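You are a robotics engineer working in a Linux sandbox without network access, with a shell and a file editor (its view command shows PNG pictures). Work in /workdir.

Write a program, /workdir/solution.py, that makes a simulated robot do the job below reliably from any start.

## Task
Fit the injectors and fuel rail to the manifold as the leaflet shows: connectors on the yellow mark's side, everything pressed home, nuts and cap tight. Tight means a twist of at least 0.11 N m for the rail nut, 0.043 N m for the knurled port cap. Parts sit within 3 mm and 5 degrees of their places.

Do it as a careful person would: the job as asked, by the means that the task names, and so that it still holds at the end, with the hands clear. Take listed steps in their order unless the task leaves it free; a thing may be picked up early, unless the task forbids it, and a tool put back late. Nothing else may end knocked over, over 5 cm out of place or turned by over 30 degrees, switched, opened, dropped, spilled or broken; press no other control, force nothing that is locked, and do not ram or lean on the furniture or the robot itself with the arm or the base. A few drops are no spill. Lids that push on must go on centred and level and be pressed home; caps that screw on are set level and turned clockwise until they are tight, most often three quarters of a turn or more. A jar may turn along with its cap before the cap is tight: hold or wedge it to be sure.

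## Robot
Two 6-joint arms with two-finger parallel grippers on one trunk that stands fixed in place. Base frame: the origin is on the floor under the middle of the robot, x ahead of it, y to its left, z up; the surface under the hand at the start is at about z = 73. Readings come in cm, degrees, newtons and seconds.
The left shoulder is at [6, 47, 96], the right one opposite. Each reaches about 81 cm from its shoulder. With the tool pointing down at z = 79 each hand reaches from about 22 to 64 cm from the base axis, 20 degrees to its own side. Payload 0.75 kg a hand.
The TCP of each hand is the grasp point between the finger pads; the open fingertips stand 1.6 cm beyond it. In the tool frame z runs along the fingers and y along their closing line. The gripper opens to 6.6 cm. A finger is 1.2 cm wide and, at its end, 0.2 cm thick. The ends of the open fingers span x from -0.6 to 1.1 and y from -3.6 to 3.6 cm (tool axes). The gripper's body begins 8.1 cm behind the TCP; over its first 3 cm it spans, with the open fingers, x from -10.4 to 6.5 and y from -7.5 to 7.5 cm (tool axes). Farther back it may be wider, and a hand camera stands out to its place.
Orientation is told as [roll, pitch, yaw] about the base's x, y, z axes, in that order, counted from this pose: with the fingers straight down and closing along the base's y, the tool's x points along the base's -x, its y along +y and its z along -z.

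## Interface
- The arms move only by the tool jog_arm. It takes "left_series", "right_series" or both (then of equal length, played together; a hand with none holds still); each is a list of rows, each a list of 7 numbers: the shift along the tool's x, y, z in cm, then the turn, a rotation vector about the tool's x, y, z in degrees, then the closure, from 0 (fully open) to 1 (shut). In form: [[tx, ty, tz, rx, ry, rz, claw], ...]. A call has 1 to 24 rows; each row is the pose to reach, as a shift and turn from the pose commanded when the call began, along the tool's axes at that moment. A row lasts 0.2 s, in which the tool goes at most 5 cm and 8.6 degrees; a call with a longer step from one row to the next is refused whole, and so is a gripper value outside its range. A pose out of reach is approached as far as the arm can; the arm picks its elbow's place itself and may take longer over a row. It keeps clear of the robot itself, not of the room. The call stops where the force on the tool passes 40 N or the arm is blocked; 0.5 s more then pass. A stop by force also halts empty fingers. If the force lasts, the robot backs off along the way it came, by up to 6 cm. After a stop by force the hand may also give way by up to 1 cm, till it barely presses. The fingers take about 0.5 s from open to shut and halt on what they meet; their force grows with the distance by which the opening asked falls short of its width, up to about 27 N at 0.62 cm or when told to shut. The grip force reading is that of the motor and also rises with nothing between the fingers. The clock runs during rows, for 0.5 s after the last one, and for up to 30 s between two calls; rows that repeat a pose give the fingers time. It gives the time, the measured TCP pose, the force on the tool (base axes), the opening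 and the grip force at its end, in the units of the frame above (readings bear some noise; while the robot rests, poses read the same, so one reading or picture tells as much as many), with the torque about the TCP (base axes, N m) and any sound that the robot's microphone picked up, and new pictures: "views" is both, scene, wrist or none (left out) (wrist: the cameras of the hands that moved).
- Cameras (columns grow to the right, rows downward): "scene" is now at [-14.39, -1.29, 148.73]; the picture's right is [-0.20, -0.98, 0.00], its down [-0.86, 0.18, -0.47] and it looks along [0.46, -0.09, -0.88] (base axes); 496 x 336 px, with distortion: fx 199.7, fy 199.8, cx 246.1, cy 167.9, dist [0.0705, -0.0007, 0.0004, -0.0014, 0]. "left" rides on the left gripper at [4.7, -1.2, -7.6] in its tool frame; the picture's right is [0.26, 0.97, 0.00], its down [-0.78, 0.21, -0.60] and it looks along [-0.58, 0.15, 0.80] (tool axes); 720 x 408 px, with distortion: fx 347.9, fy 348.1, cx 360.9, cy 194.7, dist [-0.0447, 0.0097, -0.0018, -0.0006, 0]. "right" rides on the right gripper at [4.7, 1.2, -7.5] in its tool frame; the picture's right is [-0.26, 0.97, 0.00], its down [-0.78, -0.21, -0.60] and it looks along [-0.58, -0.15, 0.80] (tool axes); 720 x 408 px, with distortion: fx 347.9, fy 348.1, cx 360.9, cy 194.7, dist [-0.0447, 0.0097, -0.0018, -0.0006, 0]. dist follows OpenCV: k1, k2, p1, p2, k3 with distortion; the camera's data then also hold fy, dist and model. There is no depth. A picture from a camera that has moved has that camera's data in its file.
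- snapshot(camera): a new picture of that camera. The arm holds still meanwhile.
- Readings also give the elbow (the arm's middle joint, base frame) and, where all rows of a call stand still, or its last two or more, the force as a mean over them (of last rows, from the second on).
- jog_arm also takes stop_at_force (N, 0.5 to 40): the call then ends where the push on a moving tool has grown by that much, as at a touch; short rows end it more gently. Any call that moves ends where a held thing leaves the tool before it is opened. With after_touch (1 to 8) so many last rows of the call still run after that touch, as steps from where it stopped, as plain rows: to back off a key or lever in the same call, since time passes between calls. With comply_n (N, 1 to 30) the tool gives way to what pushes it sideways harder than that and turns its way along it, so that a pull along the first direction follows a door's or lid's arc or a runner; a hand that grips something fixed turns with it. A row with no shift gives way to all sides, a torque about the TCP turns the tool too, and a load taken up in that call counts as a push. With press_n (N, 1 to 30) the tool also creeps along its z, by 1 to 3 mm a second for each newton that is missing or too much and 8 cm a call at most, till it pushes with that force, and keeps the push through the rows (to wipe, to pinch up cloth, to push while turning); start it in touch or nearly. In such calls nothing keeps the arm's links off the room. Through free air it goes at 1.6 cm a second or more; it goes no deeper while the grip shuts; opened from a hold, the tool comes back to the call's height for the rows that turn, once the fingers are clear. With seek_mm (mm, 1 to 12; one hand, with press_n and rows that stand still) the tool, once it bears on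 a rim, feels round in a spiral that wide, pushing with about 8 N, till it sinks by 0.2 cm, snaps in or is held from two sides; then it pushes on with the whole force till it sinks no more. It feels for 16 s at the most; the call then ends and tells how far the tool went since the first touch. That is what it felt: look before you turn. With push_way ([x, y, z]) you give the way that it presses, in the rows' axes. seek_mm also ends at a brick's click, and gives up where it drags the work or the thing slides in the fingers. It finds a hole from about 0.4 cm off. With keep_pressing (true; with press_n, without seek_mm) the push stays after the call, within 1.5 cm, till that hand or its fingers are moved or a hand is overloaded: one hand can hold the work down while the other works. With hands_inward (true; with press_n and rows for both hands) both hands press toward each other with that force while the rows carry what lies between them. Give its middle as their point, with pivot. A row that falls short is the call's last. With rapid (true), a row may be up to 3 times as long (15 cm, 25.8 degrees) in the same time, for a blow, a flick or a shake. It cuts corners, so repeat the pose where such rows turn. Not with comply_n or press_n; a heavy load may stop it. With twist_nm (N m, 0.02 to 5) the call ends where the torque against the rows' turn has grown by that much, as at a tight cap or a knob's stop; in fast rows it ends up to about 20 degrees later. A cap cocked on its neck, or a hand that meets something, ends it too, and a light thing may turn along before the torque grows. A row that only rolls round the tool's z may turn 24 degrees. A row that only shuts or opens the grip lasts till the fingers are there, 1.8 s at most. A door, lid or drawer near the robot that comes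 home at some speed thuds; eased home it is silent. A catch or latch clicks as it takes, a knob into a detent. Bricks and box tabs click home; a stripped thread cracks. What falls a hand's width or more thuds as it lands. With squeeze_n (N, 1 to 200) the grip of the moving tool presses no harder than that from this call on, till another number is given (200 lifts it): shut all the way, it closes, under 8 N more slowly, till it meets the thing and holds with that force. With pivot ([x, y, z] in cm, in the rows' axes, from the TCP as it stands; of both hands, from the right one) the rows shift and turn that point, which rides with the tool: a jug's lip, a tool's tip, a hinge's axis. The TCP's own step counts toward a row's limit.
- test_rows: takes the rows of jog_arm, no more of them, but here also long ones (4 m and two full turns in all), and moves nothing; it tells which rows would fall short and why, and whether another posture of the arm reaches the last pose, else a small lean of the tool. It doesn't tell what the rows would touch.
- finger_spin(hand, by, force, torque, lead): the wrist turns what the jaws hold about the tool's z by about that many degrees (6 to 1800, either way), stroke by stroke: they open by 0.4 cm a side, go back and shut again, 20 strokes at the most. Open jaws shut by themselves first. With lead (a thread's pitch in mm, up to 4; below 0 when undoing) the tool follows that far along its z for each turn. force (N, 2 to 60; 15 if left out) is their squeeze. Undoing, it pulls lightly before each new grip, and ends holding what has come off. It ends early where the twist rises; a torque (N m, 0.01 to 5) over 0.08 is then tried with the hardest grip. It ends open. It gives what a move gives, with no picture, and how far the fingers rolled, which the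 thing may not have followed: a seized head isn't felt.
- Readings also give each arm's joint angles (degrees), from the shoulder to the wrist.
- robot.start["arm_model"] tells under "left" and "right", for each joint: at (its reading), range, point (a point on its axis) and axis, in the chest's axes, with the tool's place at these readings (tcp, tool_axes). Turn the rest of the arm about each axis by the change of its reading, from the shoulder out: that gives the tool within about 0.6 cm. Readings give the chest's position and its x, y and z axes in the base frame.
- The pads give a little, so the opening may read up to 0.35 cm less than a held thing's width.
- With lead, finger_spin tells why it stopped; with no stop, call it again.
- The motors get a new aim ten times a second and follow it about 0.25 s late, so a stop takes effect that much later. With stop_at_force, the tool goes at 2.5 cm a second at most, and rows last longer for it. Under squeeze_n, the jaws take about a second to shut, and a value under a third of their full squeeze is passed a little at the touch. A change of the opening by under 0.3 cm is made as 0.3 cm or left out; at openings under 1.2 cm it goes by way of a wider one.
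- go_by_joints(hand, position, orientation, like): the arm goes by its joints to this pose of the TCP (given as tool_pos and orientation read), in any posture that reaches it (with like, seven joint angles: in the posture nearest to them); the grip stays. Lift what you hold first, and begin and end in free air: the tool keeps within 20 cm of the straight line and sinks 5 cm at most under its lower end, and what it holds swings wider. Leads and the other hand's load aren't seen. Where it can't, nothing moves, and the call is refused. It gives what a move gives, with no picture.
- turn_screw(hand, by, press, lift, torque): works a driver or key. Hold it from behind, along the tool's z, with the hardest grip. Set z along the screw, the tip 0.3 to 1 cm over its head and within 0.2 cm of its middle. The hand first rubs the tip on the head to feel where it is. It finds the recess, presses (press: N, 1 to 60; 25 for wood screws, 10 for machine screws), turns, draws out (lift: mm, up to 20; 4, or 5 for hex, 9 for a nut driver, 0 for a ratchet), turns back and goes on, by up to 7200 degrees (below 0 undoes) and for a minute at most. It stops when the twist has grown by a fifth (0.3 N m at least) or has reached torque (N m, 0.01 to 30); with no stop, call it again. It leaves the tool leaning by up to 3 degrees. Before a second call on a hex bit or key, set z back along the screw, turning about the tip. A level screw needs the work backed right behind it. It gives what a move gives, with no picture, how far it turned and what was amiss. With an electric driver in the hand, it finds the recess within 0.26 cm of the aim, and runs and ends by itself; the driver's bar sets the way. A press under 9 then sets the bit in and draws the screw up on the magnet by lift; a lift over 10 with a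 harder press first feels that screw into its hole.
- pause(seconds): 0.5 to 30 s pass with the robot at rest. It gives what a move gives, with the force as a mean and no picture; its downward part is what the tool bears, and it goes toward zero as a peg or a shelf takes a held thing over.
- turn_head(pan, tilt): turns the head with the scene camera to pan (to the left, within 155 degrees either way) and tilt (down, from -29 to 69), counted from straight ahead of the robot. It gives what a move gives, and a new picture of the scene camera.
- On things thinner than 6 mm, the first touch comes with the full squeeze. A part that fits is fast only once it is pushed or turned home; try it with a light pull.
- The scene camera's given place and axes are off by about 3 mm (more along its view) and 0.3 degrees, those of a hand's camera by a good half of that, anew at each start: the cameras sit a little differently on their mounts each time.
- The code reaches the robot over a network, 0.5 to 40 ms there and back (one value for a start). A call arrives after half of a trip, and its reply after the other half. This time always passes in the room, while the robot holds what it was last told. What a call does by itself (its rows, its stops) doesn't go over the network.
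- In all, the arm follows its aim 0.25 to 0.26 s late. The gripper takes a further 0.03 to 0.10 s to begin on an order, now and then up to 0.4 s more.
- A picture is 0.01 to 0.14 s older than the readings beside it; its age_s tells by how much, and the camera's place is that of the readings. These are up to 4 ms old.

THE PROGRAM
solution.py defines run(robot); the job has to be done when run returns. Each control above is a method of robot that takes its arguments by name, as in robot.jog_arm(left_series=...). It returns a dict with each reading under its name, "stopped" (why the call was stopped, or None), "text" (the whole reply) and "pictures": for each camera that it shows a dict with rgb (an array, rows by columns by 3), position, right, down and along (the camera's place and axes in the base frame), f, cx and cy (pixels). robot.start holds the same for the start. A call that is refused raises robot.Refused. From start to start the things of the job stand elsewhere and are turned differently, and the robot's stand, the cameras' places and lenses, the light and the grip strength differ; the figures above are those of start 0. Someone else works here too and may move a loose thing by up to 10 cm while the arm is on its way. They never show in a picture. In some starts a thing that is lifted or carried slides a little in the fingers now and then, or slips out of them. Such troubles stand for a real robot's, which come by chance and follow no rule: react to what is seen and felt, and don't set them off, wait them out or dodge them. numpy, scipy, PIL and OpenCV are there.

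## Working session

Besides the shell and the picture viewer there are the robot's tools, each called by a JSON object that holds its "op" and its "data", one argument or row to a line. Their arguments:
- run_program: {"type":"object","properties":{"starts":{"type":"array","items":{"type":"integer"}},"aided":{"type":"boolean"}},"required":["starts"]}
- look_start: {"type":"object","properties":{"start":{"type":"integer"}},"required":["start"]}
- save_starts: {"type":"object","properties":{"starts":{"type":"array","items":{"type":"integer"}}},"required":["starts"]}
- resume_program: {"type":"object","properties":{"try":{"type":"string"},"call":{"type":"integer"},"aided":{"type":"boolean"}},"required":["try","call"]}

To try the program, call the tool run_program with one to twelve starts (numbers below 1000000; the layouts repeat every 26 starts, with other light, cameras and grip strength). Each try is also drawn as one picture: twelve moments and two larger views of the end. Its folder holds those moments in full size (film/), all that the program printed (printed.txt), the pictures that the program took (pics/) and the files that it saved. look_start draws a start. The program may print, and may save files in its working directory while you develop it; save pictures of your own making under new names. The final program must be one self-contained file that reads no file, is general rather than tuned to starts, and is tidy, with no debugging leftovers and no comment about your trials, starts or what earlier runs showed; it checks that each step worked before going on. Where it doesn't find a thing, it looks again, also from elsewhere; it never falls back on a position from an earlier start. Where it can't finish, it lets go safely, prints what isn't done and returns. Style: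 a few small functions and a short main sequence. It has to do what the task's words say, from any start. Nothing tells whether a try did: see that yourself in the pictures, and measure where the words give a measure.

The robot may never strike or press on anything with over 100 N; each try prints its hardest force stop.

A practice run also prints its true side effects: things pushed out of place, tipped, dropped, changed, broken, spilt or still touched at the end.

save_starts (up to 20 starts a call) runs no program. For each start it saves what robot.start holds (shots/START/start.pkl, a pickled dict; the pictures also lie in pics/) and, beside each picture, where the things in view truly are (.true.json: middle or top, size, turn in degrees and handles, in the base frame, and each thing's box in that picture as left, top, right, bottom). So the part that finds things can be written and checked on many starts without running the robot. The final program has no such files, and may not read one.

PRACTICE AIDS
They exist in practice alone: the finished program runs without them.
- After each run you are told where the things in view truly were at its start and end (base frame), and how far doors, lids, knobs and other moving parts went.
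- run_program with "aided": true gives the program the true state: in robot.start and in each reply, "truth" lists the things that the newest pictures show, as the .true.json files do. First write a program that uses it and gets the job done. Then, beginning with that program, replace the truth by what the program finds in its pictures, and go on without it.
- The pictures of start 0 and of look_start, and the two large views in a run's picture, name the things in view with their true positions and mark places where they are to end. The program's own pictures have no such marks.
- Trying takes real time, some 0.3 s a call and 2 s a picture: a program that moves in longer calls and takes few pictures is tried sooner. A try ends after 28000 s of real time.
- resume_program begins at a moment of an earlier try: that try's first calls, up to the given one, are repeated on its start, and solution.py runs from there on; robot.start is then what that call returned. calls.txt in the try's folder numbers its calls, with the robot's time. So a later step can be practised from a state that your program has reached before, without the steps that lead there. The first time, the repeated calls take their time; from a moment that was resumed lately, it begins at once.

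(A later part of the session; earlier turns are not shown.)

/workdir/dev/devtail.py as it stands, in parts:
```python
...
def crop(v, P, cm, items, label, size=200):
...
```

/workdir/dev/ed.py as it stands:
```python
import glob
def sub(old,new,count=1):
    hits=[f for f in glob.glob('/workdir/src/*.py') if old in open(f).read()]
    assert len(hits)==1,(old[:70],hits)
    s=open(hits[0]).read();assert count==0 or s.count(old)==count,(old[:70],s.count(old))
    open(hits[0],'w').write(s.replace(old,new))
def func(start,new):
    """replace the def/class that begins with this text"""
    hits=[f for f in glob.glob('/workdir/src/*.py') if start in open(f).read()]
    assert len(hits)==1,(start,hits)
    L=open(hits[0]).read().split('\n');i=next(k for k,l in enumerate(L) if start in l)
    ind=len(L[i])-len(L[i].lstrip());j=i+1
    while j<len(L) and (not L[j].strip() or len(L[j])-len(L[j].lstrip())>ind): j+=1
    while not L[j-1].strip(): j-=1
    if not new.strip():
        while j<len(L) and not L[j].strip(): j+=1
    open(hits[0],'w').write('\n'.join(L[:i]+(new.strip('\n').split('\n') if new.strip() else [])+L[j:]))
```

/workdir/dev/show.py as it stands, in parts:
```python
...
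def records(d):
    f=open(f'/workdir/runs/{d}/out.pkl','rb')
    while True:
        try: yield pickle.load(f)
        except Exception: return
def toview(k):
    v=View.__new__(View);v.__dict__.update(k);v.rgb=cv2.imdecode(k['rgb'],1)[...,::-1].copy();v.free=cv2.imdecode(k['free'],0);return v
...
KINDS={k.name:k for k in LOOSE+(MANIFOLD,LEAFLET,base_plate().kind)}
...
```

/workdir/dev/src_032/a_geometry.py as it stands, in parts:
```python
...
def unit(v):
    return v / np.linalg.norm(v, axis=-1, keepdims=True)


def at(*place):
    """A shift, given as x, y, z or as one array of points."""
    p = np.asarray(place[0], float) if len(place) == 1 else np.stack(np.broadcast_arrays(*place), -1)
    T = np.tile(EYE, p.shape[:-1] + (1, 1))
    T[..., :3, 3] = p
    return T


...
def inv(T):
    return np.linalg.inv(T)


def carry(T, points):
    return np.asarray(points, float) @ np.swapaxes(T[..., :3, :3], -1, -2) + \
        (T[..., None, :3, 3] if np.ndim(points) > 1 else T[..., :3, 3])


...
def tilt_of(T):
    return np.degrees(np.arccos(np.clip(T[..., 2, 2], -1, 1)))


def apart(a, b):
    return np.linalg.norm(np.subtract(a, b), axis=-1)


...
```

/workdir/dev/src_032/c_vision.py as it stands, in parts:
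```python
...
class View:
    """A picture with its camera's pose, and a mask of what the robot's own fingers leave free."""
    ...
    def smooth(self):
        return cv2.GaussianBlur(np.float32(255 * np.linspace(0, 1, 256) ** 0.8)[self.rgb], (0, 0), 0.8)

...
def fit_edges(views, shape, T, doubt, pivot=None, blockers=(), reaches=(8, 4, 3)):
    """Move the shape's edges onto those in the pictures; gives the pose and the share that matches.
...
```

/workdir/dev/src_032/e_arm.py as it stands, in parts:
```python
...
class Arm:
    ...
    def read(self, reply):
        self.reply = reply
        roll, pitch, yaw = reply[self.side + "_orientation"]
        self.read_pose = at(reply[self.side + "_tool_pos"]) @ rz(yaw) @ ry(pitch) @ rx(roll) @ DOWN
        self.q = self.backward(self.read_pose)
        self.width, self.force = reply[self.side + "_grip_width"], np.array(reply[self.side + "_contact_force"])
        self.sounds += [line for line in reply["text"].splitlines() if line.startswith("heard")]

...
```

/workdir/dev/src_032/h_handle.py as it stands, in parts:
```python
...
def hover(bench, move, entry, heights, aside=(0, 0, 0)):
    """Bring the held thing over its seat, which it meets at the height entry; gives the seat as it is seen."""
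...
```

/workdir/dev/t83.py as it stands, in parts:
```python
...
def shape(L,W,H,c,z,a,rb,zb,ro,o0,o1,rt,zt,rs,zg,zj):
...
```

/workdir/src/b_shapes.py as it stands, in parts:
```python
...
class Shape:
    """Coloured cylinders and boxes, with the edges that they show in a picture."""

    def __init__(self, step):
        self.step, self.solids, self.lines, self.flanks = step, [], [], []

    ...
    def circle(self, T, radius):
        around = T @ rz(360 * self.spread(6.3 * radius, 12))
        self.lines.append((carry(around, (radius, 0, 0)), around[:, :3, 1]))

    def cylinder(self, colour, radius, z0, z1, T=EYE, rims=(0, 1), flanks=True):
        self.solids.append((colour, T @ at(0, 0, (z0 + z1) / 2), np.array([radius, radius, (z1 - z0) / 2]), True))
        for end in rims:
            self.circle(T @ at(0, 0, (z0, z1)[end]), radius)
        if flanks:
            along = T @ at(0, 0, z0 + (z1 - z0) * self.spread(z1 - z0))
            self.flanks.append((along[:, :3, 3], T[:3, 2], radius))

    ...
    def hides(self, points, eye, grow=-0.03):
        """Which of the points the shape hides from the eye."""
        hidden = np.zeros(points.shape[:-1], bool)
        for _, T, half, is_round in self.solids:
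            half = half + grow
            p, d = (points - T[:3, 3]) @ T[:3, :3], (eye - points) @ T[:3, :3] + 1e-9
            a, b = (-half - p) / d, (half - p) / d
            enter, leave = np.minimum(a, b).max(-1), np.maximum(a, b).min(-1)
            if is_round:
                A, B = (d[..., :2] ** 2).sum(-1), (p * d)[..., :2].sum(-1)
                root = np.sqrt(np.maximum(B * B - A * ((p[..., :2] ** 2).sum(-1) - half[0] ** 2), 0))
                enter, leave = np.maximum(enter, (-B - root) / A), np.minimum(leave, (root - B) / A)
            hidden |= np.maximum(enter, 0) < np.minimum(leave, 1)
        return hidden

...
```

```bash
cd /workdir; cat > dev/mkhover.py <<'EOF'
exec(open('/workdir/dev/show.py').read().split("if __name")[0])
out=[];hand=[]
for run in sorted(glob.glob('runs/032_*')):
    run=run[5:];want={}
    for l in open(f'runs/{run}/notes.txt'):
        w=l.split()
        if len(w)>2 and w[1]=='plan' and w[2]!='stroke': kind=w[2]
        if len(w)>2 and w[1]=='hover' and float(w[2])>0.4: want[int(w[0][1:-1])]=kind
    seq=None
    for t,k in records(run):
        if t!='view': continue
        if k['call'] in want:
            T=min((T for n,T,f in k['things'] if n==want[k['call']]),key=lambda T:apart(T[:3,3],carry(k['tool'],(0,0,4))))
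            out.append(dict(k,run=run,kind=want[k['call']],T=T));seq=[]
        elif k['held'] and seq is not None:
            if not seq: hand.append(seq)
            seq.append(dict(k,run=run))
        else: seq=None
pickle.dump(out,open('dev/hover.pkl','wb'));pickle.dump(hand,open('dev/hand32.pkl','wb'));print(len(out),len(hand))
EOF
python3 dev/mkhover.py; cat > dev/t85.py <<'EOF'
exec(open('/workdir/dev/show.py').read().split("if __name")[0])
D=pickle.load(open('dev/hover.pkl','rb'));rows=[]
for kn in sys.argv[1:]:
    K=KINDS[kn];d=[k for k in D if k['kind']==kn][1::2];ims=[]
    for i in np.linspace(0,len(d)-1,6).astype(int):
        v=toview(d[i]);T,m=fit_edges([v],K.shape,v.T,(1,0.15))
        ims.append(crop(v,carry(T,K.shape.middle),min(K.size*0.48,6),270,[(K.shape,T)]))
    rows.append(np.hstack(ims))
cv2.imwrite('v/o.jpg',np.vstack(rows)[...,::-1],[1,90])
EOF
python3 dev/t85.py seal spacer nut cap regulator
```

```text
308 149
```

View /workdir/v/o.jpg

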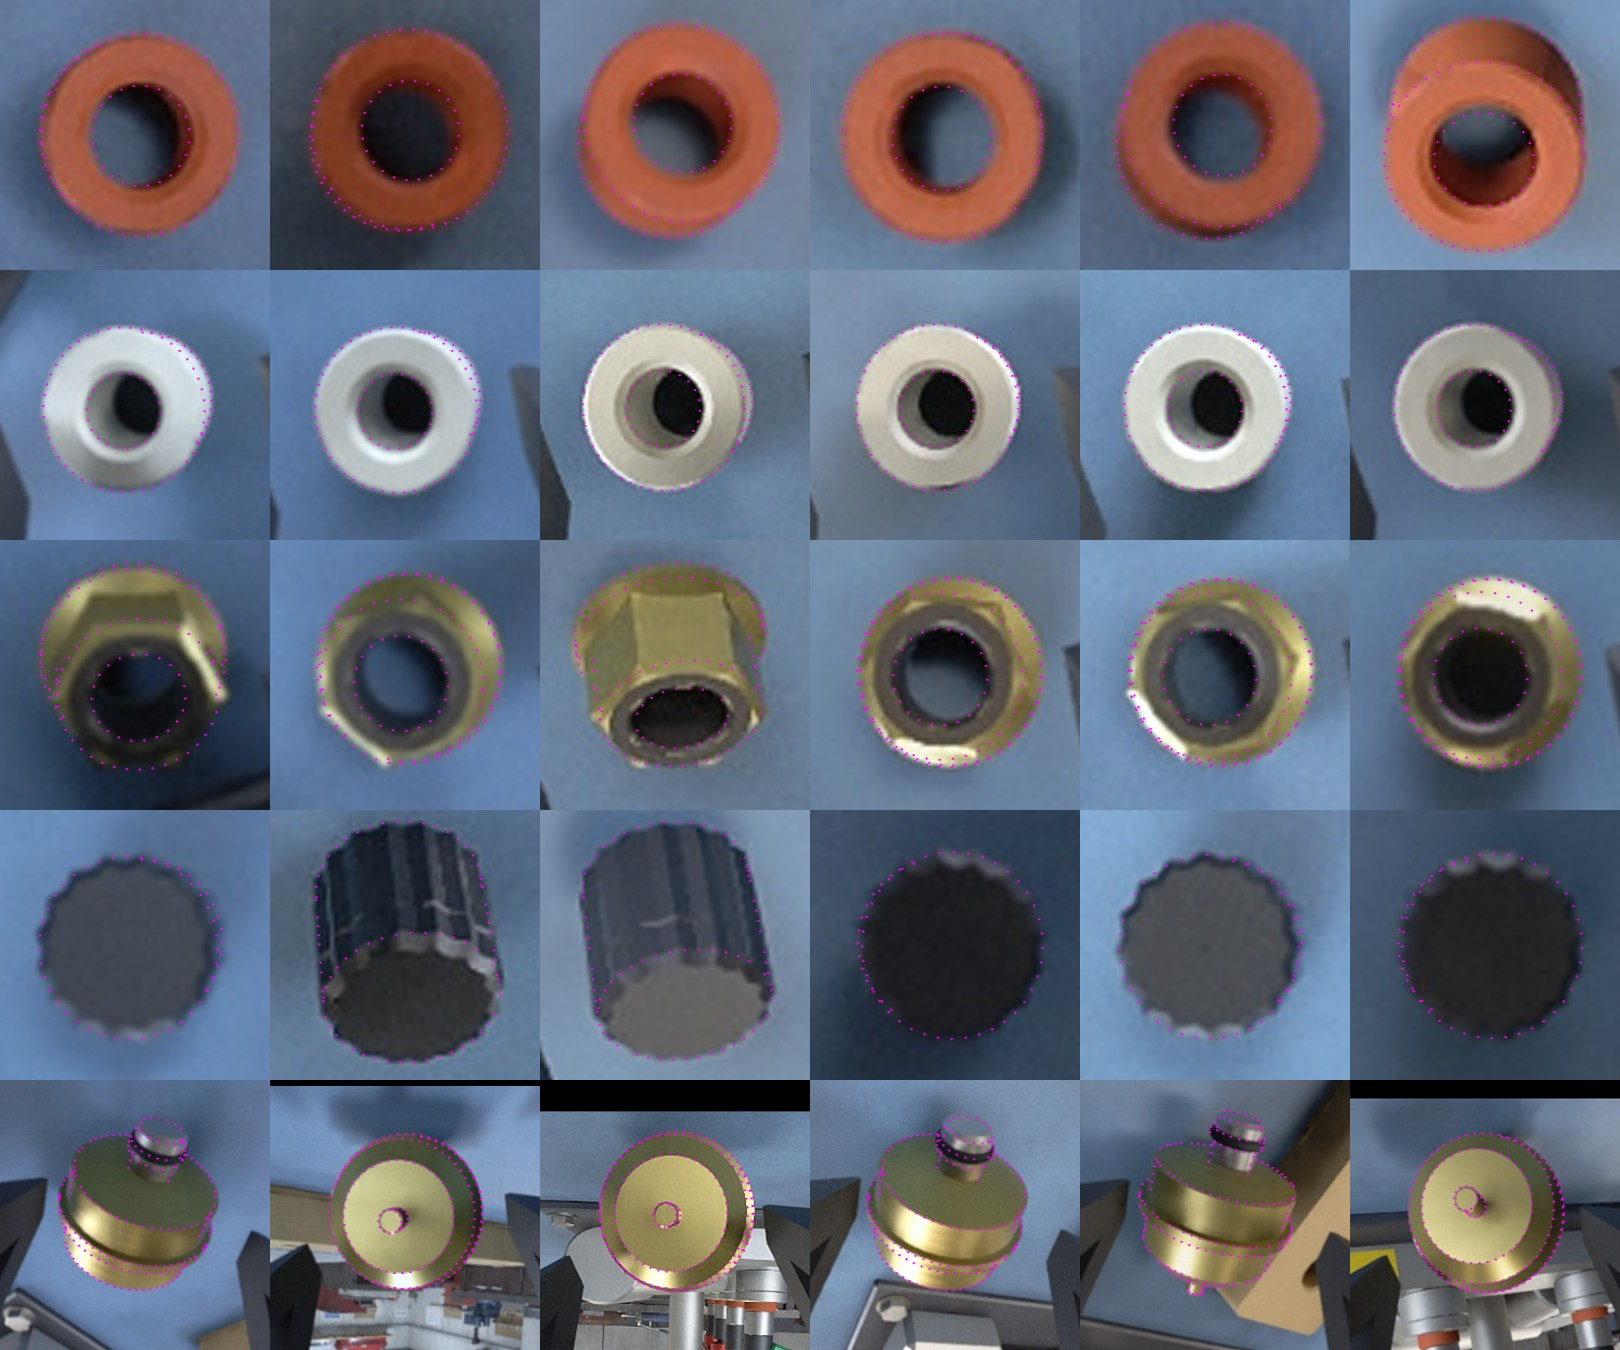

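```bash
cd /workdir; python3 - <<'EOF'
exec(open('dev/ed.py').read())
sub('''    def __init__(self, step):
        self.step, self.solids, self.lines, self.flanks = step, [], [], []''','''    def __init__(self, step, bore=0.0):
        self.step, self.bore = step, bore       # the spacing of points; the radius of a hole along z
        self.solids, self.lines, self.flanks = [], [], []''')
sub('''            hidden |= np.maximum(enter, 0) < np.minimum(leave, 1)
''','''            enter, leave = np.maximum(enter, 0), np.minimum(leave, 1)
            if self.bore:
                ends = p[..., :2] + d[..., :2] * np.array([enter, leave])[..., None]
                leave = leave * (np.linalg.norm(ends, axis=-1).max(0) > self.bore + 0.01)
            hidden |= enter < leave
''')
EOF
cat > dev/t86.py <<'EOF'
exec(open('/workdir/dev/show.py').read().split("if __name")[0])
cv2.setNumThreads(1)
View.smooth=cached_property(View.smooth.fget.__wrapped__);View.smooth.__set_name__(View,'smooth')
def ring(colour):
    def f(R,h,b,m,c,o):
        s=Shape(0.12,b);s.cylinder(colour,R,o,h-o)
        for z,r in ((0,m),(c,b),(h-c,b),(h,m)): s.circle(at(0,0,z),r)
        return s
    return f
def nut(R,f,r,h,g,t,b,c):
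    s=Shape(0.12,b);s.cylinder("brass",R,0,f);s.cylinder("brass",r,f,h,rims=(1,));s.cylinder("grey",g,h,t,rims=(1,),flanks=False)
    for z in (0.05,t-c): s.circle(at(0,0,z),b)
    return s
def cap(R,h,r,t):
    s=Shape(0.12);s.cylinder("dark",R,0,h);s.cylinder("glossy",r,h,t,rims=(1,),flanks=False);return s
def reg(R,a,b,o,o0,o1,r,h,f0,f1,r2,h2,r3,t):
    s = Shape(0.2)
    s.cylinder("grey", a, 0, b, rims=(0,));s.cylinder("dark", o, o0, o1);s.cylinder("brass", r, b, h);s.cylinder("brass", R, f0, f1)
    s.cylinder("brass", r2, h, h2, rims=(1,), flanks=False);s.cylinder("brass", r3, h2, t);return s
M=dict(seal=(ring('orange'),dict(R=0.925,h=1.08,b=0.46,m=0.58,c=0.1,o=0.02)),spacer=(ring('light'),dict(R=0.9,h=2.45,b=0.41,m=0.53,c=0.1,o=0.02)),
 nut=(nut,dict(R=0.9,f=0.16,r=0.76,h=0.9,g=0.62,t=1.0,b=0.42,c=0.05)),cap=(cap,dict(R=0.77,h=1.38,r=0.7,t=1.46)),
 regulator=(reg,dict(R=2.07,a=0.52,b=1.3,o=0.66,o0=0.3,o1=0.56,r=1.81,h=3.55,f0=2.27,f1=2.53,r2=1.3,h2=4.05,r3=0.24,t=5.15)))
ALL=pickle.load(open('dev/hover.pkl','rb'))
for kn in sys.argv[1:]:
    shape,P=M[kn];D=[toview(k) for k in ALL if k['kind']==kn]
    if len(D)>40:
        ang=np.array([unit(carry(inv(v.T),v.eye))[2] for v in D]);D=[D[i] for i in np.r_[np.argsort(ang)[:16],np.argsort(ang)[16::4]]]
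    def val(P):
        s=shape(**P);return np.mean([fit_edges([v],s,v.T,(0.3,0.05),reaches=(3,))[1] for v in D])
    for it in range(3):
        s=shape(**P)
        for v in D: v.T=fit_edges([v],s,v.T,(1,0.3))[0]
        z=np.array([carry(v.T,s.corners)[:,2].min() if kn=='regulator' else v.T[2,3] for v in D if kn=='regulator' or tilt_of(v.T)<20])-73
        print(kn,len(D),round(val(P),3),'z',z.mean().round(2),z.std().round(2),P)
        for k in list(P)[1:]*(it<2):
            xs=P[k]+0.02*np.arange(-3,4);ys=np.array([val(dict(P,**{k:x})) for x in xs])
            w=np.exp((ys-ys.max())/0.003);P[k]=round(float(w@xs/w.sum()),3)
EOF
python3 dev/t86.py seal nut cap & python3 dev/t86.py spacer regulator; wait
```

```text
spacer 20 0.712 z 0.12 0.1 {'R': 0.9, 'h': 2.45, 'b': 0.41, 'm': 0.53, 'c': 0.1, 'o': 0.02}
spacer 20 0.789 z -0.02 0.11 {'R': 0.9, 'h': 2.446, 'b': 0.43, 'm': 0.494, 'c': 0.103, 'o': -0.04}
spacer 20 0.79 z -0.04 0.11 {'R': 0.9, 'h': 2.435, 'b': 0.432, 'm': 0.452, 'c': 0.076, 'o': -0.043}
regulator 22 0.64 z 0.04 0.06 {'R': 2.07, 'a': 0.52, 'b': 1.3, 'o': 0.66, 'o0': 0.3, 'o1': 0.56, 'r': 1.81, 'h': 3.55, 'f0': 2.27, 'f1': 2.53, 'r2': 1.3, 'h2': 4.05, 'r3': 0.24, 't': 5.15}
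regulator 22 0.663 z 0.07 0.05 {'R': 2.07, 'a': 0.564, 'b': 1.337, 'o': 0.653, 'o0': 0.28, 'o1': 0.528, 'r': 1.8, 'h': 3.537, 'f0': 2.251, 'f1': 2.547, 'r2': 1.297, 'h2': 4.046, 'r3': 0.248, 't': 5.146}
regulator 22 0.666 z 0.07 0.05 {'R': 2.07, 'a': 0.569, 'b': 1.346, 'o': 0.627, 'o0': 0.261, 'o1': 0.52, 'r': 1.8, 'h': 3.528, 'f0': 2.256, 'f1': 2.544, 'r2': 1.295, 'h2': 4.043, 'r3': 0.248, 't': 5.143}
seal 40 0.68 z 0.09 0.14 {'R': 0.925, 'h': 1.08, 'b': 0.46, 'm': 0.58, 'c': 0.1, 'o': 0.02}
seal 40 0.757 z -0.07 0.16 {'R': 0.925, 'h': 1.074, 'b': 0.484, 'm': 0.52, 'c': 0.083, 'o': -0.038}
seal 40 0.772 z -0.05 0.14 {'R': 0.925, 'h': 1.025, 'b': 0.497, 'm': 0.549, 'c': 0.067, 'o': -0.04}
nut 26 0.691 z 0.16 0.08 {'R': 0.9, 'f': 0.16, 'r': 0.76, 'h': 0.9, 'g': 0.62, 't': 1.0, 'b': 0.42, 'c': 0.05}
nut 26 0.708 z 0.14 0.08 {'R': 0.9, 'f': 0.107, 'r': 0.754, 'h': 0.908, 'g': 0.635, 't': 1.012, 'b': 0.431, 'c': 0.041}
nut 26 0.717 z 0.14 0.08 {'R': 0.9, 'f': 0.062, 'r': 0.756, 'h': 0.914, 'g': 0.634, 't': 1.004, 'b': 0.431, 'c': 0.04}
cap 18 0.634 z -0.05 0.09 {'R': 0.77, 'h': 1.38, 'r': 0.7, 't': 1.46}
cap 18 0.703 z -0.01 0.12 {'R': 0.77, 'h': 1.34, 'r': 0.759, 't': 1.401}
cap 18 0.718 z -0.02 0.14 {'R': 0.77, 'h': 1.374, 'r': 0.761, 't': 1.375}
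```

```bash
cd /workdir && ls src dev runs | head -200 && cat src/a_geometry* src/b_shapes* src/c_vision*
```

```text
dev:
P.pkl
P2.pkl
Tinj0.pkl
Tinj1.pkl
ba.py
base0.py
build.py
calls.py
devtail.py
ed.py
env.py
go.sh
hand.pkl
hand32.pkl
hard.sh
hover.pkl
hyp0.pkl
hyp1.pkl
inj.pkl
ins0.pkl
ins1.pkl
insp.pkl
kin.py
lib.py
mkhand.py
mkhover.py
mkinsp.py
mkseat.py
n.sh
rail.pkl
reg.pkl
resume.txt
run1.py
seat.pkl
show.py
src_029
src_030
src_032
src_old
t1.py
t10.py
t11.py
t12.py
t13.py
t14.py
t15.py
t16.py
t17.py
t18.py
t19.py
t2.py
t20.py
t21.py
t22.py
t23.py
t24.py
t25.py
t26.py
t27.py
t28.py
t29.py
t3.py
t30.py
t31.py
t32.py
t33.py
t34.py
t35.py
t36.py
t4.py
t40.py
t41.py
t42.py
t43.py
t44.py
t45.py
t46.py
t5.py
t50.py
t51.py
t52.py
t53.py
t54.py
t55.py
t56.py
t57.py
t58.py
t59.py
t6.py
t60.py
t61.py
t62.py
t63.py
t64.py
t65.py
t66.py
t67.py
t68.py
t69.py
t7.py
t70.py
t71.py
t72.py
t73.py
t74.py
t75.py
t76.py
t77.py
t78.py
t79.py
t8.py
t80.py
t81.py
t82.py
t83.py
t84.py
t85.py
t86.py
t9.py
track.py
vis0.py
x1.py
x2.py
x3.py
zoom.py

runs:
002_start1
004_start0
005_start17
006_start17
006_start43
007_start0
007_start8
008_start0
009_start11
009_start13
009_start18
009_start21
009_start22
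009_start4
009_start5
009_start8
010_start0
011_start0
012_start0
013_start0
014_start0
015_start0
016_start0
017_start0
018_start0
019_start0
020_start0
021_start0
022_start0
023_start0
024_start0
025_start0
026_start0
027_start0
028_start0
029_start1
029_start12
029_start17
029_start22
029_start26
029_start4
029_start5
029_start8
030_start13
030_start15
030_start16
030_start18
030_start19
030_start2
030_start21
030_start23
030_start24
030_start25
030_start6
030_start9
031_start18
032_start1
032_start13
032_start15
032_start17
032_start18
032_start2
032_start22
032_start24
032_start4
032_start5
032_start8
032_start9

src:
a_geometry.py
b_shapes.py
"""Fit seals, injectors, spacers, rail, nuts, regulator and cap to the manifold.

Lengths are in cm and angles in degrees. A pose is a 4 x 4 matrix, and most helpers take
whole stacks of them. Every part is found by fitting a model of it to the pictures.
"""
from dataclasses import dataclass
from functools import cached_property, lru_cache, partial
from itertools import islice, product
from typing import Callable

import cv2
import numpy as np
from scipy.optimize import least_squares
from scipy.spatial.transform import Rotation

TABLE = 73.0
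UP = np.array([0.0, 0.0, 1.0])
EYE = np.eye(4)
RANDOM = np.random.default_rng(0)


class Trouble(Exception):
    """A step did not work out."""


# ---------------------------------------------------------------- poses

def unit(v):
    return v / np.linalg.norm(v, axis=-1, keepdims=True)


def at(*place):
    """A shift, given as x, y, z or as one array of points."""
    p = np.asarray(place[0], float) if len(place) == 1 else np.stack(np.broadcast_arrays(*place), -1)
    T = np.tile(EYE, p.shape[:-1] + (1, 1))
    T[..., :3, 3] = p
    return T


def lifted(height, T):
    return at(0, 0, height) @ T


def turn(vector):
    """A turn, given as a rotation vector."""
    vector = np.asarray(vector, float)
    T = at(np.zeros(vector.shape))
    R = Rotation.from_rotvec(vector.reshape(-1, 3), degrees=True).as_matrix()
    T[..., :3, :3] = R.reshape(vector.shape + (3,))
    return T


def rx(angle):
    return turn(np.multiply.outer(angle, (1, 0, 0)))


def ry(angle):
    return turn(np.multiply.outer(angle, (0, 1, 0)))


def rz(angle):
    return turn(np.multiply.outer(angle, (0, 0, 1)))


def inv(T):
    return np.linalg.inv(T)


def carry(T, points):
    return np.asarray(points, float) @ np.swapaxes(T[..., :3, :3], -1, -2) + \
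        (T[..., None, :3, 3] if np.ndim(points) > 1 else T[..., :3, 3])


def twist(x, pivot=(0, 0, 0)):
    """A turn by x[:3] about the pivot, then a shift by x[3:]."""
    return at(pivot + x[..., 3:]) @ turn(x[..., :3]) @ at(np.negative(pivot))


def rotation_of(T):
    return Rotation.from_matrix(T[..., :3, :3]).as_rotvec(degrees=True)


def yaw_of(T):
    return np.degrees(np.arctan2(T[..., 1, 0], T[..., 0, 0]))


def tilt_of(T):
    return np.degrees(np.arccos(np.clip(T[..., 2, 2], -1, 1)))


def apart(a, b):
    return np.linalg.norm(np.subtract(a, b), axis=-1)


def score_of(fit):
    return fit[1]


def grid(*axes):
    """All combinations of the given values, one column for each."""
    return np.array(list(product(*axes)), float).T


DOWN = ry(180)


# ---------------------------------------------------------------- models of the things

class Shape:
    """Coloured cylinders and boxes, with the edges that they show in a picture."""

    def __init__(self, step, bore=0.0):
        self.step, self.bore = step, bore       # the spacing of points; the radius of a hole along z
        self.solids, self.lines, self.flanks = [], [], []

    def spread(self, length, least=2):
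        n = max(least, round(length / self.step))
        return (np.arange(n) + 0.5) / n

    def line(self, a, b):
        t = self.spread(apart(a, b))
        self.lines.append((a + np.outer(t, b - a), np.tile(unit(b - a), (len(t), 1))))

    def circle(self, T, radius):
        around = T @ rz(360 * self.spread(6.3 * radius, 12))
        self.lines.append((carry(around, (radius, 0, 0)), around[:, :3, 1]))

    def cylinder(self, colour, radius, z0, z1, T=EYE, rims=(0, 1), flanks=True):
        self.solids.append((colour, T @ at(0, 0, (z0 + z1) / 2), np.array([radius, radius, (z1 - z0) / 2]), True))
        for end in rims:
            self.circle(T @ at(0, 0, (z0, z1)[end]), radius)
        if flanks:
            along = T @ at(0, 0, z0 + (z1 - z0) * self.spread(z1 - z0))
            self.flanks.append((along[:, :3, 3], T[:3, 2], radius))

    def box(self, colour, low, high, T=EYE, edges=(0, 1, 2)):
        """A box that shows its edges along the given axes."""
        self.solids.append((colour, T @ at(np.add(low, high) / 2), np.subtract(high, low) / 2, False))
        corners = carry(T, list(product(*zip(low, high))))
        for i, bit in product(range(8), (4 >> axis for axis in edges)):
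            if not i & bit:
                self.line(corners[i], corners[i + bit])

    def chamfered_box(self, colour, low, high, T, chamfer):
        for inset in chamfer * (1 - np.eye(3)):
            self.box(colour, low + inset, high - inset, T, np.flatnonzero(inset))

    def distance(self, points):
        """Distance of points from the surface, negative inside."""
        best, columns = np.inf, points.reshape(-1, 3).T.copy()
        for _, T, half, is_round in self.solids:
            p = np.abs(T[:3, :3].T @ (columns - T[:3, 3:]))
            d = [np.sqrt(p[0] ** 2 + p[1] ** 2), p[2]] - half[1:, None] if is_round else p - half[:, None]
            best = np.minimum(best, np.sqrt((np.maximum(d, 0) ** 2).sum(0)) + np.minimum(d.max(0), 0))
        return best.reshape(points.shape[:-1])

    def hides(self, points, eye, grow=-0.03):
        """Which of the points the shape hides from the eye."""
        hidden = np.zeros(points.shape[:-1], bool)
        for _, T, half, is_round in self.solids:
            half = half + grow
            p, d = (points - T[:3, 3]) @ T[:3, :3], (eye - points) @ T[:3, :3] + 1e-9
            a, b = (-half - p) / d, (half - p) / d
            enter, leave = np.minimum(a, b).max(-1), np.maximum(a, b).min(-1)
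            if is_round:
                A, B = (d[..., :2] ** 2).sum(-1), (p * d)[..., :2].sum(-1)
                root = np.sqrt(np.maximum(B * B - A * ((p[..., :2] ** 2).sum(-1) - half[0] ** 2), 0))
                enter, leave = np.maximum(enter, (-B - root) / A), np.minimum(leave, (root - B) / A)
            enter, leave = np.maximum(enter, 0), np.minimum(leave, 1)
            if self.bore:
                ends = p[..., :2] + d[..., :2] * np.array([enter, leave])[..., None]
                leave = leave * (np.linalg.norm(ends, axis=-1).max(0) > self.bore + 0.01)
            hidden |= enter < leave
        return hidden

    def edges(self, eye):
        """Points on the edges seen from the eye, and the edges' directions."""
        lines = list(self.lines)
        for (middle, axis, radius), sign in product(self.flanks, (1, -1)):
            out = eye - middle[0] - axis * (axis @ (eye - middle[0]))
            k = min(radius / np.linalg.norm(out), 1)
            offset = radius * (k * unit(out) + sign * np.sqrt(1 - k * k) * np.cross(axis, unit(out)))
            lines.append((middle + offset, np.tile(axis, (len(middle), 1))))
        points, ways = map(np.concatenate, zip(*lines))
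        seen = ~self.hides(points, eye)
        return points[seen], ways[seen]

    @cached_property
    def skin(self):
        """Points all over the surface, with their normals and colours."""
        points, normals, colours = [], [], []
        for colour, T, half, is_round in self.solids:
            faces = half.prod() / half
            n = int(8 * faces.sum() / self.step ** 2) + 8
            p, normal = RANDOM.uniform(-1, 1, (n, 3)), np.eye(3)[RANDOM.choice(3, n, p=faces / faces.sum())]
            normal *= np.sign(p)
            p = np.where(normal != 0, normal, p)
            if is_round:
                p[:, :2] = unit(p[:, :2]) * np.abs(p[:, :2]).max(1, keepdims=True)
                normal[:, :2] = p[:, :2] * (normal[:, 2:] == 0)
            points.append(carry(T, p * half))
            normals.append(normal @ T[:3, :3].T)
            colours.append(np.full(n, list(COLOURS).index(colour)))
        points, normals, colours = map(np.concatenate, (points, normals, colours))
        keep = RANDOM.permutation(np.flatnonzero(self.distance(points + 0.02 * normals) > 0))
        return points[keep], normals[keep], colours[keep]

    @cached_property
    def hulls(self):
        """The corners of each solid."""
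        rim = np.concatenate([carry(rz(np.arange(0, 360, 30)), (1, 0, z)) for z in (-1, 1)])
        cube = grid(*[(-1, 1)] * 3).T
        return [carry(T, half * (rim if is_round else cube)) for _, T, half, is_round in self.solids]

    @cached_property
    def corners(self):
        return np.concatenate(self.hulls)

    @cached_property
    def bounds(self):
        return self.corners.min(0), self.corners.max(0)

    @cached_property
    def middle(self):
        return np.mean(self.bounds, 0)


PORTS = at(0, np.array([-12, -4, 4, 12]), 0)
STUDS = at(4.2, np.array([-8, 8]), 0)
PORT_TOP, POST_TOP, STUD_TOP = 4.33, 8.97, 13.25
RAIL_TOP, RAIL_END = 3.3, 14.3


def manifold_shape():
    s = Shape(0.4)
    s.box("grey", (-3.4, -16.33, 0), (11.38, 16.33, 0.75))
    s.box("light", (-2.04, -15.55, 0.75), (2.19, 15.55, 2.45))
    s.box("yellow", (-2.06, -2.42, 1.6), (-1.08, 2.42, 2.47))
    s.cylinder("light", 2.2, -13.4, 13.4, at(9.21, 0, 2.67) @ rx(90))
    for port in PORTS:
        s.cylinder("light", 1.47, 2.45, PORT_TOP, port)
        s.circle(port @ at(0, 0, PORT_TOP), 1.02)
        s.cylinder("light", 1.7, 2.19, 9.21, port @ at(0, 0, 2.33) @ ry(90), rims=())
    for stud in STUDS:
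        s.cylinder("light", 1.2, 0.75, POST_TOP, stud, rims=(1,))
        s.cylinder("grey", 0.38, POST_TOP, STUD_TOP, stud)
    for x, y in product((-2.42, 10.75), (-15.54, 15.54)):
        s.cylinder("light", 0.49, 0.75, 0.98, at(x, y, 0), rims=(1,), flanks=False)
    return s


def rail_shape():
    s = Shape(0.3)
    s.box("red", (-1.1, -15.8, 1.4), (1.1, 15.8, RAIL_TOP - 0.3))
    s.box("red", (-0.83, -15.55, 1.1), (0.83, 15.55, RAIL_TOP))
    for port in PORTS:
        s.cylinder("red", 1.05, 0, 1.2, port, rims=(0,))
    for stud in STUDS:
        s.box("red", (-3.37, -1.2, RAIL_TOP - 0.5), (1.2, 1.2, RAIL_TOP), stud)
        s.circle(stud @ at(0, 0, RAIL_TOP), 0.43)
    s.cylinder("red", 1.08, RAIL_TOP, 4.5, at(0, -RAIL_END, 0))
    s.circle(at(0, -RAIL_END, 4.5), 0.8)
    s.cylinder("brass", 0.7, RAIL_TOP, 3.7, at(0, RAIL_END, 0))
    s.cylinder("brass", 0.38, 3.7, 4.7, at(0, RAIL_END, 0))
    s.cylinder("grey", 0.33, 15.8, 17.55, at(0, 0, 2.3) @ rx(-90))
    return s


def injector_shape():
    s = Shape(0.15)
    s.cylinder("grey", 0.43, 0, 1.75, rims=(0,))
    s.cylinder("grey", 0.82, 1.75, 3.14, rims=(0,))
    s.cylinder("glossy", 0.83, 3.14, 5.3)
    s.cylinder("glossy", 0.516, 5.3, 6.9, rims=())
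    s.cylinder("glossy", 0.455, 6.9, 7.0, rims=(1,), flanks=False)
    s.cylinder("blue", 0.53, 6.18, 6.56, flanks=False)
    s.cylinder("blue", 0.66, 6.26, 6.48, rims=(), flanks=False)
    s.circle(at(0, 0, 6.37), 0.688)
    s.chamfered_box("green", (-2.82, -0.85, -0.535), (-0.42, 0.85, 0.535), at(0, 0, 3.9) @ ry(20), 0.16)
    return s


def regulator_shape():
    s = Shape(0.2)
    s.cylinder("grey", 0.52, 0, 1.3, rims=(0,))
    s.cylinder("dark", 0.66, 0.3, 0.56)
    s.cylinder("brass", 1.81, 1.3, 3.55)
    s.cylinder("brass", 2.07, 2.27, 2.53)
    s.cylinder("brass", 1.3, 3.55, 4.05, rims=(1,), flanks=False)
    s.cylinder("brass", 0.24, 4.05, 5.15)
    return s


def ring_shape(colour, radius, height, hole=None):
    s = Shape(0.12)
    s.cylinder(colour, radius, 0, height)
    for z in (0, height) if hole else ():
        s.circle(at(0, 0, z), hole)
    return s


def nut_shape():
    s = ring_shape("brass", 0.88, 0.18)
    s.cylinder("brass", 0.73, 0.18, 0.97, rims=(1,))
    s.cylinder("grey", 0.6, 0.8, 1.0, rims=(), flanks=False)
    s.circle(at(0, 0, 1.0), 0.42)
    return s


def cap_shape():
    s = ring_shape("dark", 0.77, 1.42)
    s.cylinder("glossy", 0.72, 1.42, 1.45, rims=(), flanks=False)
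    s.circle(EYE, 0.4)
    return s


def board_shape():
    s = Shape(0.4)
    s.box("wood", (-2.6, -12.25, 0), (2.6, 12.25, 2.35))
    return s


def leaflet_shape(height=28.2):
    """The front of a tent card; its origin is under the middle of the front edge."""
    s = Shape(1.0)
    s.box("white", (0, -21, 0), (0.2, 21, height), ry(20))
    return s


def with_table(s, front, side, back):
    """The shape with a strip of the table before it and at either side."""
    s.box("table", (front - 3, -side, 0), (front, side, 0.01), edges=())
    for y in (-side - 5, side):
        s.box("table", (front, y, 0), (back, y + 5, 0.01), edges=())
    return s


# ---------------------------------------------------------------- pictures

# Each colour as ranges of log(red / green), log(blue / green) and log brightness against the table.
COLOURS = {
    "table": ((-0.9, -0.1), (0.1, 0.6), (-0.95, 0.4)),
    "light": ((-0.1, 0.15), (-0.2, 0.08), (-0.25, 2)),
    "white": ((-0.1, 0.15), (-0.2, 0.08), (-0.1, 2)),
    "grey": ((-0.11, 0.2), (-0.2, 0.1), (-1.2, 2)),
    "dark": ((-0.6, 0.25), (-0.2, 0.5), (-4, -0.6)),
    "glossy": ((-0.11, 0.2), (-0.2, 0.12), (-4, 0.5)),
    "red": ((0.45, 3), (-0.15, 0.4), (-4, 1)),
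    "orange": ((0.45, 2), (-1.2, -0.12), (-2.5, 1)),
    "brass": ((-0.1, 0.4), (-2, -0.2), (-2, 2)),
    "wood": ((0.05, 0.35), (-0.6, -0.15), (-1, 1)),
    "yellow": ((-0.05, 0.35), (-3, -0.35), (-0.6, 2)),
    "green": ((-2, -0.2), (-0.8, -0.05), (-2.5, 1)),
    "blue": ((-3, -0.4), (0.4, 2), (-1.6, 0.2)),
}
TABLE_TINT = np.array([0.82, 1.0, 1.21])


class View:
    """A picture with its camera's pose, and a mask of what the robot's own fingers leave free."""

    def __init__(self, picture):
        self.rgb = picture["rgb"]
        self.focus, self.centre = np.array([picture["f"], picture["fy"]]), np.array([picture["cx"], picture["cy"]])
        self.dist = np.array(picture["dist"], float)
        self.pose = at(picture["position"])
        axes = np.transpose([picture["right"], picture["down"], picture["along"]])
        self.pose[:3, :3] = Rotation.from_matrix(axes).as_matrix()
        self.free = np.ones(self.rgb.shape[:2], np.uint8)

    @property
    def eye(self):
        return self.pose[:3, 3]

    @property
    @lru_cache(6)
    def smooth(self):
        return cv2.GaussianBlur(np.float32(255 * np.linspace(0, 1, 256) ** 0.8)[self.rgb], (0, 0), 0.8)

    @property
    @lru_cache(3)
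    def edge_maps(self):
        """For each of eight directions, a blurred map of the edges across it."""
        gx, gy = cv2.Sobel(self.smooth, -1, 1, 0) / 8, cv2.Sobel(self.smooth, -1, 0, 1) / 8
        xx, xy, yy = (np.einsum("ijk,ijk->ij", a, b) for a, b in ((gx, gx), (gx, gy), (gy, gy)))
        slopes = [np.sqrt(np.abs(c * c * xx + 2 * c * s * xy + s * s * yy))
                  for c, s in np.float32(rz(np.arange(8) * 22.5)[:, :2, 0])]
        edges = np.maximum(slopes - 1.5 * np.roll(slopes, 4, 0), 0)
        maps = [cv2.GaussianBlur(edge / (edge + 4) * self.free, (0, 0), 2.5) for edge in edges]
        return np.array([near - cv2.blur(near, (31, 31)) for near in maps])

    @cached_property
    def colours(self):
        """For each pixel, one bit for each colour that it has."""
        rgb = cv2.GaussianBlur(self.rgb.astype(np.float32), (0, 0), 0.7) + 4
        r, g, b = rgb.transpose(2, 0, 1)
        table = (b > 1.25 * r) & (g > 1.05 * r) & (b > 1.05 * g) & (b > 70) & (self.free > 0)
        tint = np.median(rgb[table], 0) if table.sum() > 3000 else 140 * TABLE_TINT
        r, g, b = np.log(rgb * np.float32(TABLE_TINT / tint)).transpose(2, 0, 1)
        hues = np.dstack([r - g, b - g, g])
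        return sum(np.uint16(cv2.inRange(hues, *zip(*ranges)) & 1) << k for k, ranges in enumerate(COLOURS.values()))

    def shows(self, colour):
        return np.uint8(self.colours >> list(COLOURS).index(colour) & 1)

    def project(self, points):
        p = (points - self.eye) @ self.pose[:3, :3]
        x, y = np.moveaxis(np.clip(p[..., :2] / np.maximum(p[..., 2:], 0.2), -2, 2), -1, 0)
        k1, k2, p1, p2, _ = self.dist
        r = x * x + y * y
        k = 1 + k1 * r + k2 * r * r + 2 * (p1 * y + p2 * x)
        return np.stack([x * k + p2 * r, y * k + p1 * r], -1) * self.focus + self.centre

    def on_level(self, pixels, z):
        """Where the rays through the pixels reach this height."""
        flat = cv2.undistortPoints(((pixels - self.centre) / self.focus).reshape(-1, 1, 2), np.eye(3), self.dist)
        rays = np.c_[flat[:, 0], np.ones(len(flat))] @ self.pose[:3, :3].T
        return self.eye + rays * (z - self.eye[2]) / np.minimum(rays[:, 2:], -1e-3)

    def cells(self, pixels):
        """Row and column of each pixel, and whether it is free to see."""
        size = np.array(self.free.shape[::-1])
        u, v = np.moveaxis(np.clip(pixels + 0.5, 0, size - 1).astype(int), -1, 0)
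        return v, u, (self.free[v, u] > 0) & ((pixels > 2) & (pixels < size - 3)).all(-1)

    def sees(self, points):
        return self.cells(self.project(points))[2]

    def without(self, hulls, T):
        """The mask of free pixels, less the outlines of these convex bodies at this pose."""
        free = self.free.copy()
        for corners in hulls:
            outline = cv2.convexHull(self.project(carry(T, corners)).round().astype(np.int32))
            cv2.fillPoly(free, [outline], 0)
            cv2.polylines(free, [outline], True, 0, 5)
        return free

    def outline(self, shape, T, blockers=(), anywhere=False):
        """The shape's visible edge points, their pixels and the edges' normals in the picture."""
        points, ways = shape.edges(carry(inv(T), self.eye))
        points, ways = carry(T, points), ways @ T[:3, :3].T
        pixels = self.project(points)
        tangents = self.project(points + 0.01 * ways) - pixels
        length = np.linalg.norm(tangents, axis=1) * apart(points, self.eye) * 100 / self.focus[0]
        seen = (self.cells(pixels)[2] | anywhere) & (length > 0.1 + np.arange(len(points)) * 0.5 % 0.81)
        seen[seen] = ~hidden(points[seen], self.eye, blockers)
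        return points[seen], pixels[seen], unit(tangents[seen])[:, ::-1] * (1, -1)

    def steps(self, pixels, normals, reach):
        """Offsets and strengths of the colour steps met along each normal."""
        offsets = np.arange(-reach - 1, reach + 1.1, 0.5)
        profile, image = 0, self.smooth
        for aside in (-1.2, 0, 1.2):
            start = pixels + aside * normals[:, ::-1] * (1, -1)
            line = (start[:, None] + normals[:, None] * offsets[:, None]).astype(np.float32)
            profile = profile + cv2.remap(image, line, None, cv2.INTER_LINEAR, borderMode=cv2.BORDER_REPLICATE)
        slope = np.linalg.norm(profile[:, 2:] - profile[:, :-2], axis=2) / 5.2
        before, here, after = slope[:, :-2], slope[:, 1:-1], slope[:, 2:]
        peak = (here >= before) & (here > after) & (here > 2)
        nudge = 0.25 * (before - after) / np.minimum(before - 2 * here + after, -1e-6)
        return offsets[2:-2] + np.where(peak, nudge, 0), np.where(peak, here / (here + 6), 0)

    def flow(self, points, pivot):
        """How far the points move in the picture for each unit of a twist about the pivot."""
        moved = carry(twist(0.01 * np.eye(6), pivot), points)
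        return np.moveaxis(self.project(moved) - self.project(points), 0, -1) * 100


def hidden(points, eye, things, grow=-0.03):
    result = np.zeros(len(points), bool)
    for thing in things:
        back = inv(thing.pose)
        result |= thing.shape.hides(carry(back, points), carry(back, eye), grow)
    return result


def fit_edges(views, shape, T, doubt, pivot=None, blockers=(), reaches=(8, 4, 3)):
    """Move the shape's edges onto those in the pictures; gives the pose and the share that matches.

    doubt tells how far the pose may be off, in degrees and cm: one figure each, or three.
    """
    pivot = carry(T, shape.middle) if pivot is None else pivot
    prior, x = np.diag(np.repeat(doubt, 6 // len(doubt)) ** -2.0), np.zeros(6)
    for reach in reaches:
        found = []
        for view in views:
            points, pixels, normals = view.outline(shape, twist(x, pivot) @ T, blockers)
            if len(points) > 5:
                flow = np.einsum("ni,nij->nj", normals, view.flow(points, pivot + x[3:]))
                found.append((*view.steps(pixels, normals, reach), flow))
        if not found:
            return T, 0.0
        offsets, strengths, flow = map(np.concatenate, zip(*found))
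        dx = np.zeros(6)
        for blur in np.geomspace(reach / 2, max(reach / 5, 0.7), 6):
            weights = strengths * np.exp(-0.5 * ((offsets - (flow @ dx)[:, None]) / blur) ** 2)
            total = weights.sum(1)
            match = total / (total + 0.15)
            pull = flow.T * match / (4 * blur ** 2)
            dx = np.linalg.solve(pull @ flow + prior, pull @ ((weights * offsets).sum(1) / (total + 1e-9)) - prior @ x)
        x += dx
    return twist(x, pivot) @ T, match.sum() / max(len(match), 40)


def edge_scores(view, shape, poses):
    """How well the shape's edges match the picture at each of many poses near the first."""
    points, _, normals = view.outline(shape, poses[0], anywhere=True)
    pick = RANDOM.permutation(len(points))[:400]
    bins = np.round(np.arctan2(normals[pick, 1], normals[pick, 0]) * 8 / np.pi).astype(int) % 8
    v, u, seen = view.cells(view.project(carry(poses @ inv(poses[0]), points[pick])))
    return (view.edge_maps[bins, v, u] * seen).sum(1) / (len(pick) + 20)


def colour_scores(views, shape, poses, exact=False):
    """How well the shape's colours fill its outline, and end there, at each pose: from -1 to 1.

    Only an exact score takes account of how the shape hides itself.
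    """
    points, normals, colours = (a[:1200 if exact else 240] for a in shape.skin)
    total = count = 0
    for view in views:
        eyes = carry(inv(poses), view.eye)[:, None]
        facing = (unit(eyes - points) * normals).sum(-1)
        rim = (np.abs(facing) < 0.2) & (colours > 0)
        weights = np.where(rim, 0.6, np.maximum(facing, 0))
        halo = max(1.5 * shape.step, 2.5 * apart(eyes[0, 0], points[0]) / view.focus[0])
        probes = points + halo * rim[..., None] * normals
        if exact:
            weights = weights * ~shape.hides(probes + rim[..., None] * (probes - eyes), eyes)
        v, u, seen = view.cells(view.project(carry(poses, probes)))
        bits = view.colours[v, u]
        match = (bits >> colours & 1) - ((bits & 1) == (colours > 0))
        total += (weights * seen * match * np.where(rim, -1, 1)).sum(1)
        count += (weights * np.maximum(seen, 0.1 if exact else 0.5)).sum(1)
    return total / count


def search(views, shape, poses, doubt, floor=TABLE):
    """Start from many poses and breed the one whose colours match best, above the floor."""
    for scale in (1, 0.7, 0.5, 0.3, 0.2, 0.1):
        sunk = np.maximum(floor - 0.1 - carry(poses, shape.corners)[..., 2].min(1), 0)
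        scores = colour_scores(views, shape, poses) - 0.5 * sunk
        best = poses[np.argsort(-scores)[:15]]
        parents = np.repeat(best, 15, 0)
        x = RANDOM.normal(size=(len(parents), 6)) * np.repeat(doubt, 6 // len(doubt)) * scale
        poses = np.concatenate([best, twist(x, carry(parents, shape.middle)) @ parents])
    return best[0], scores.max()
```

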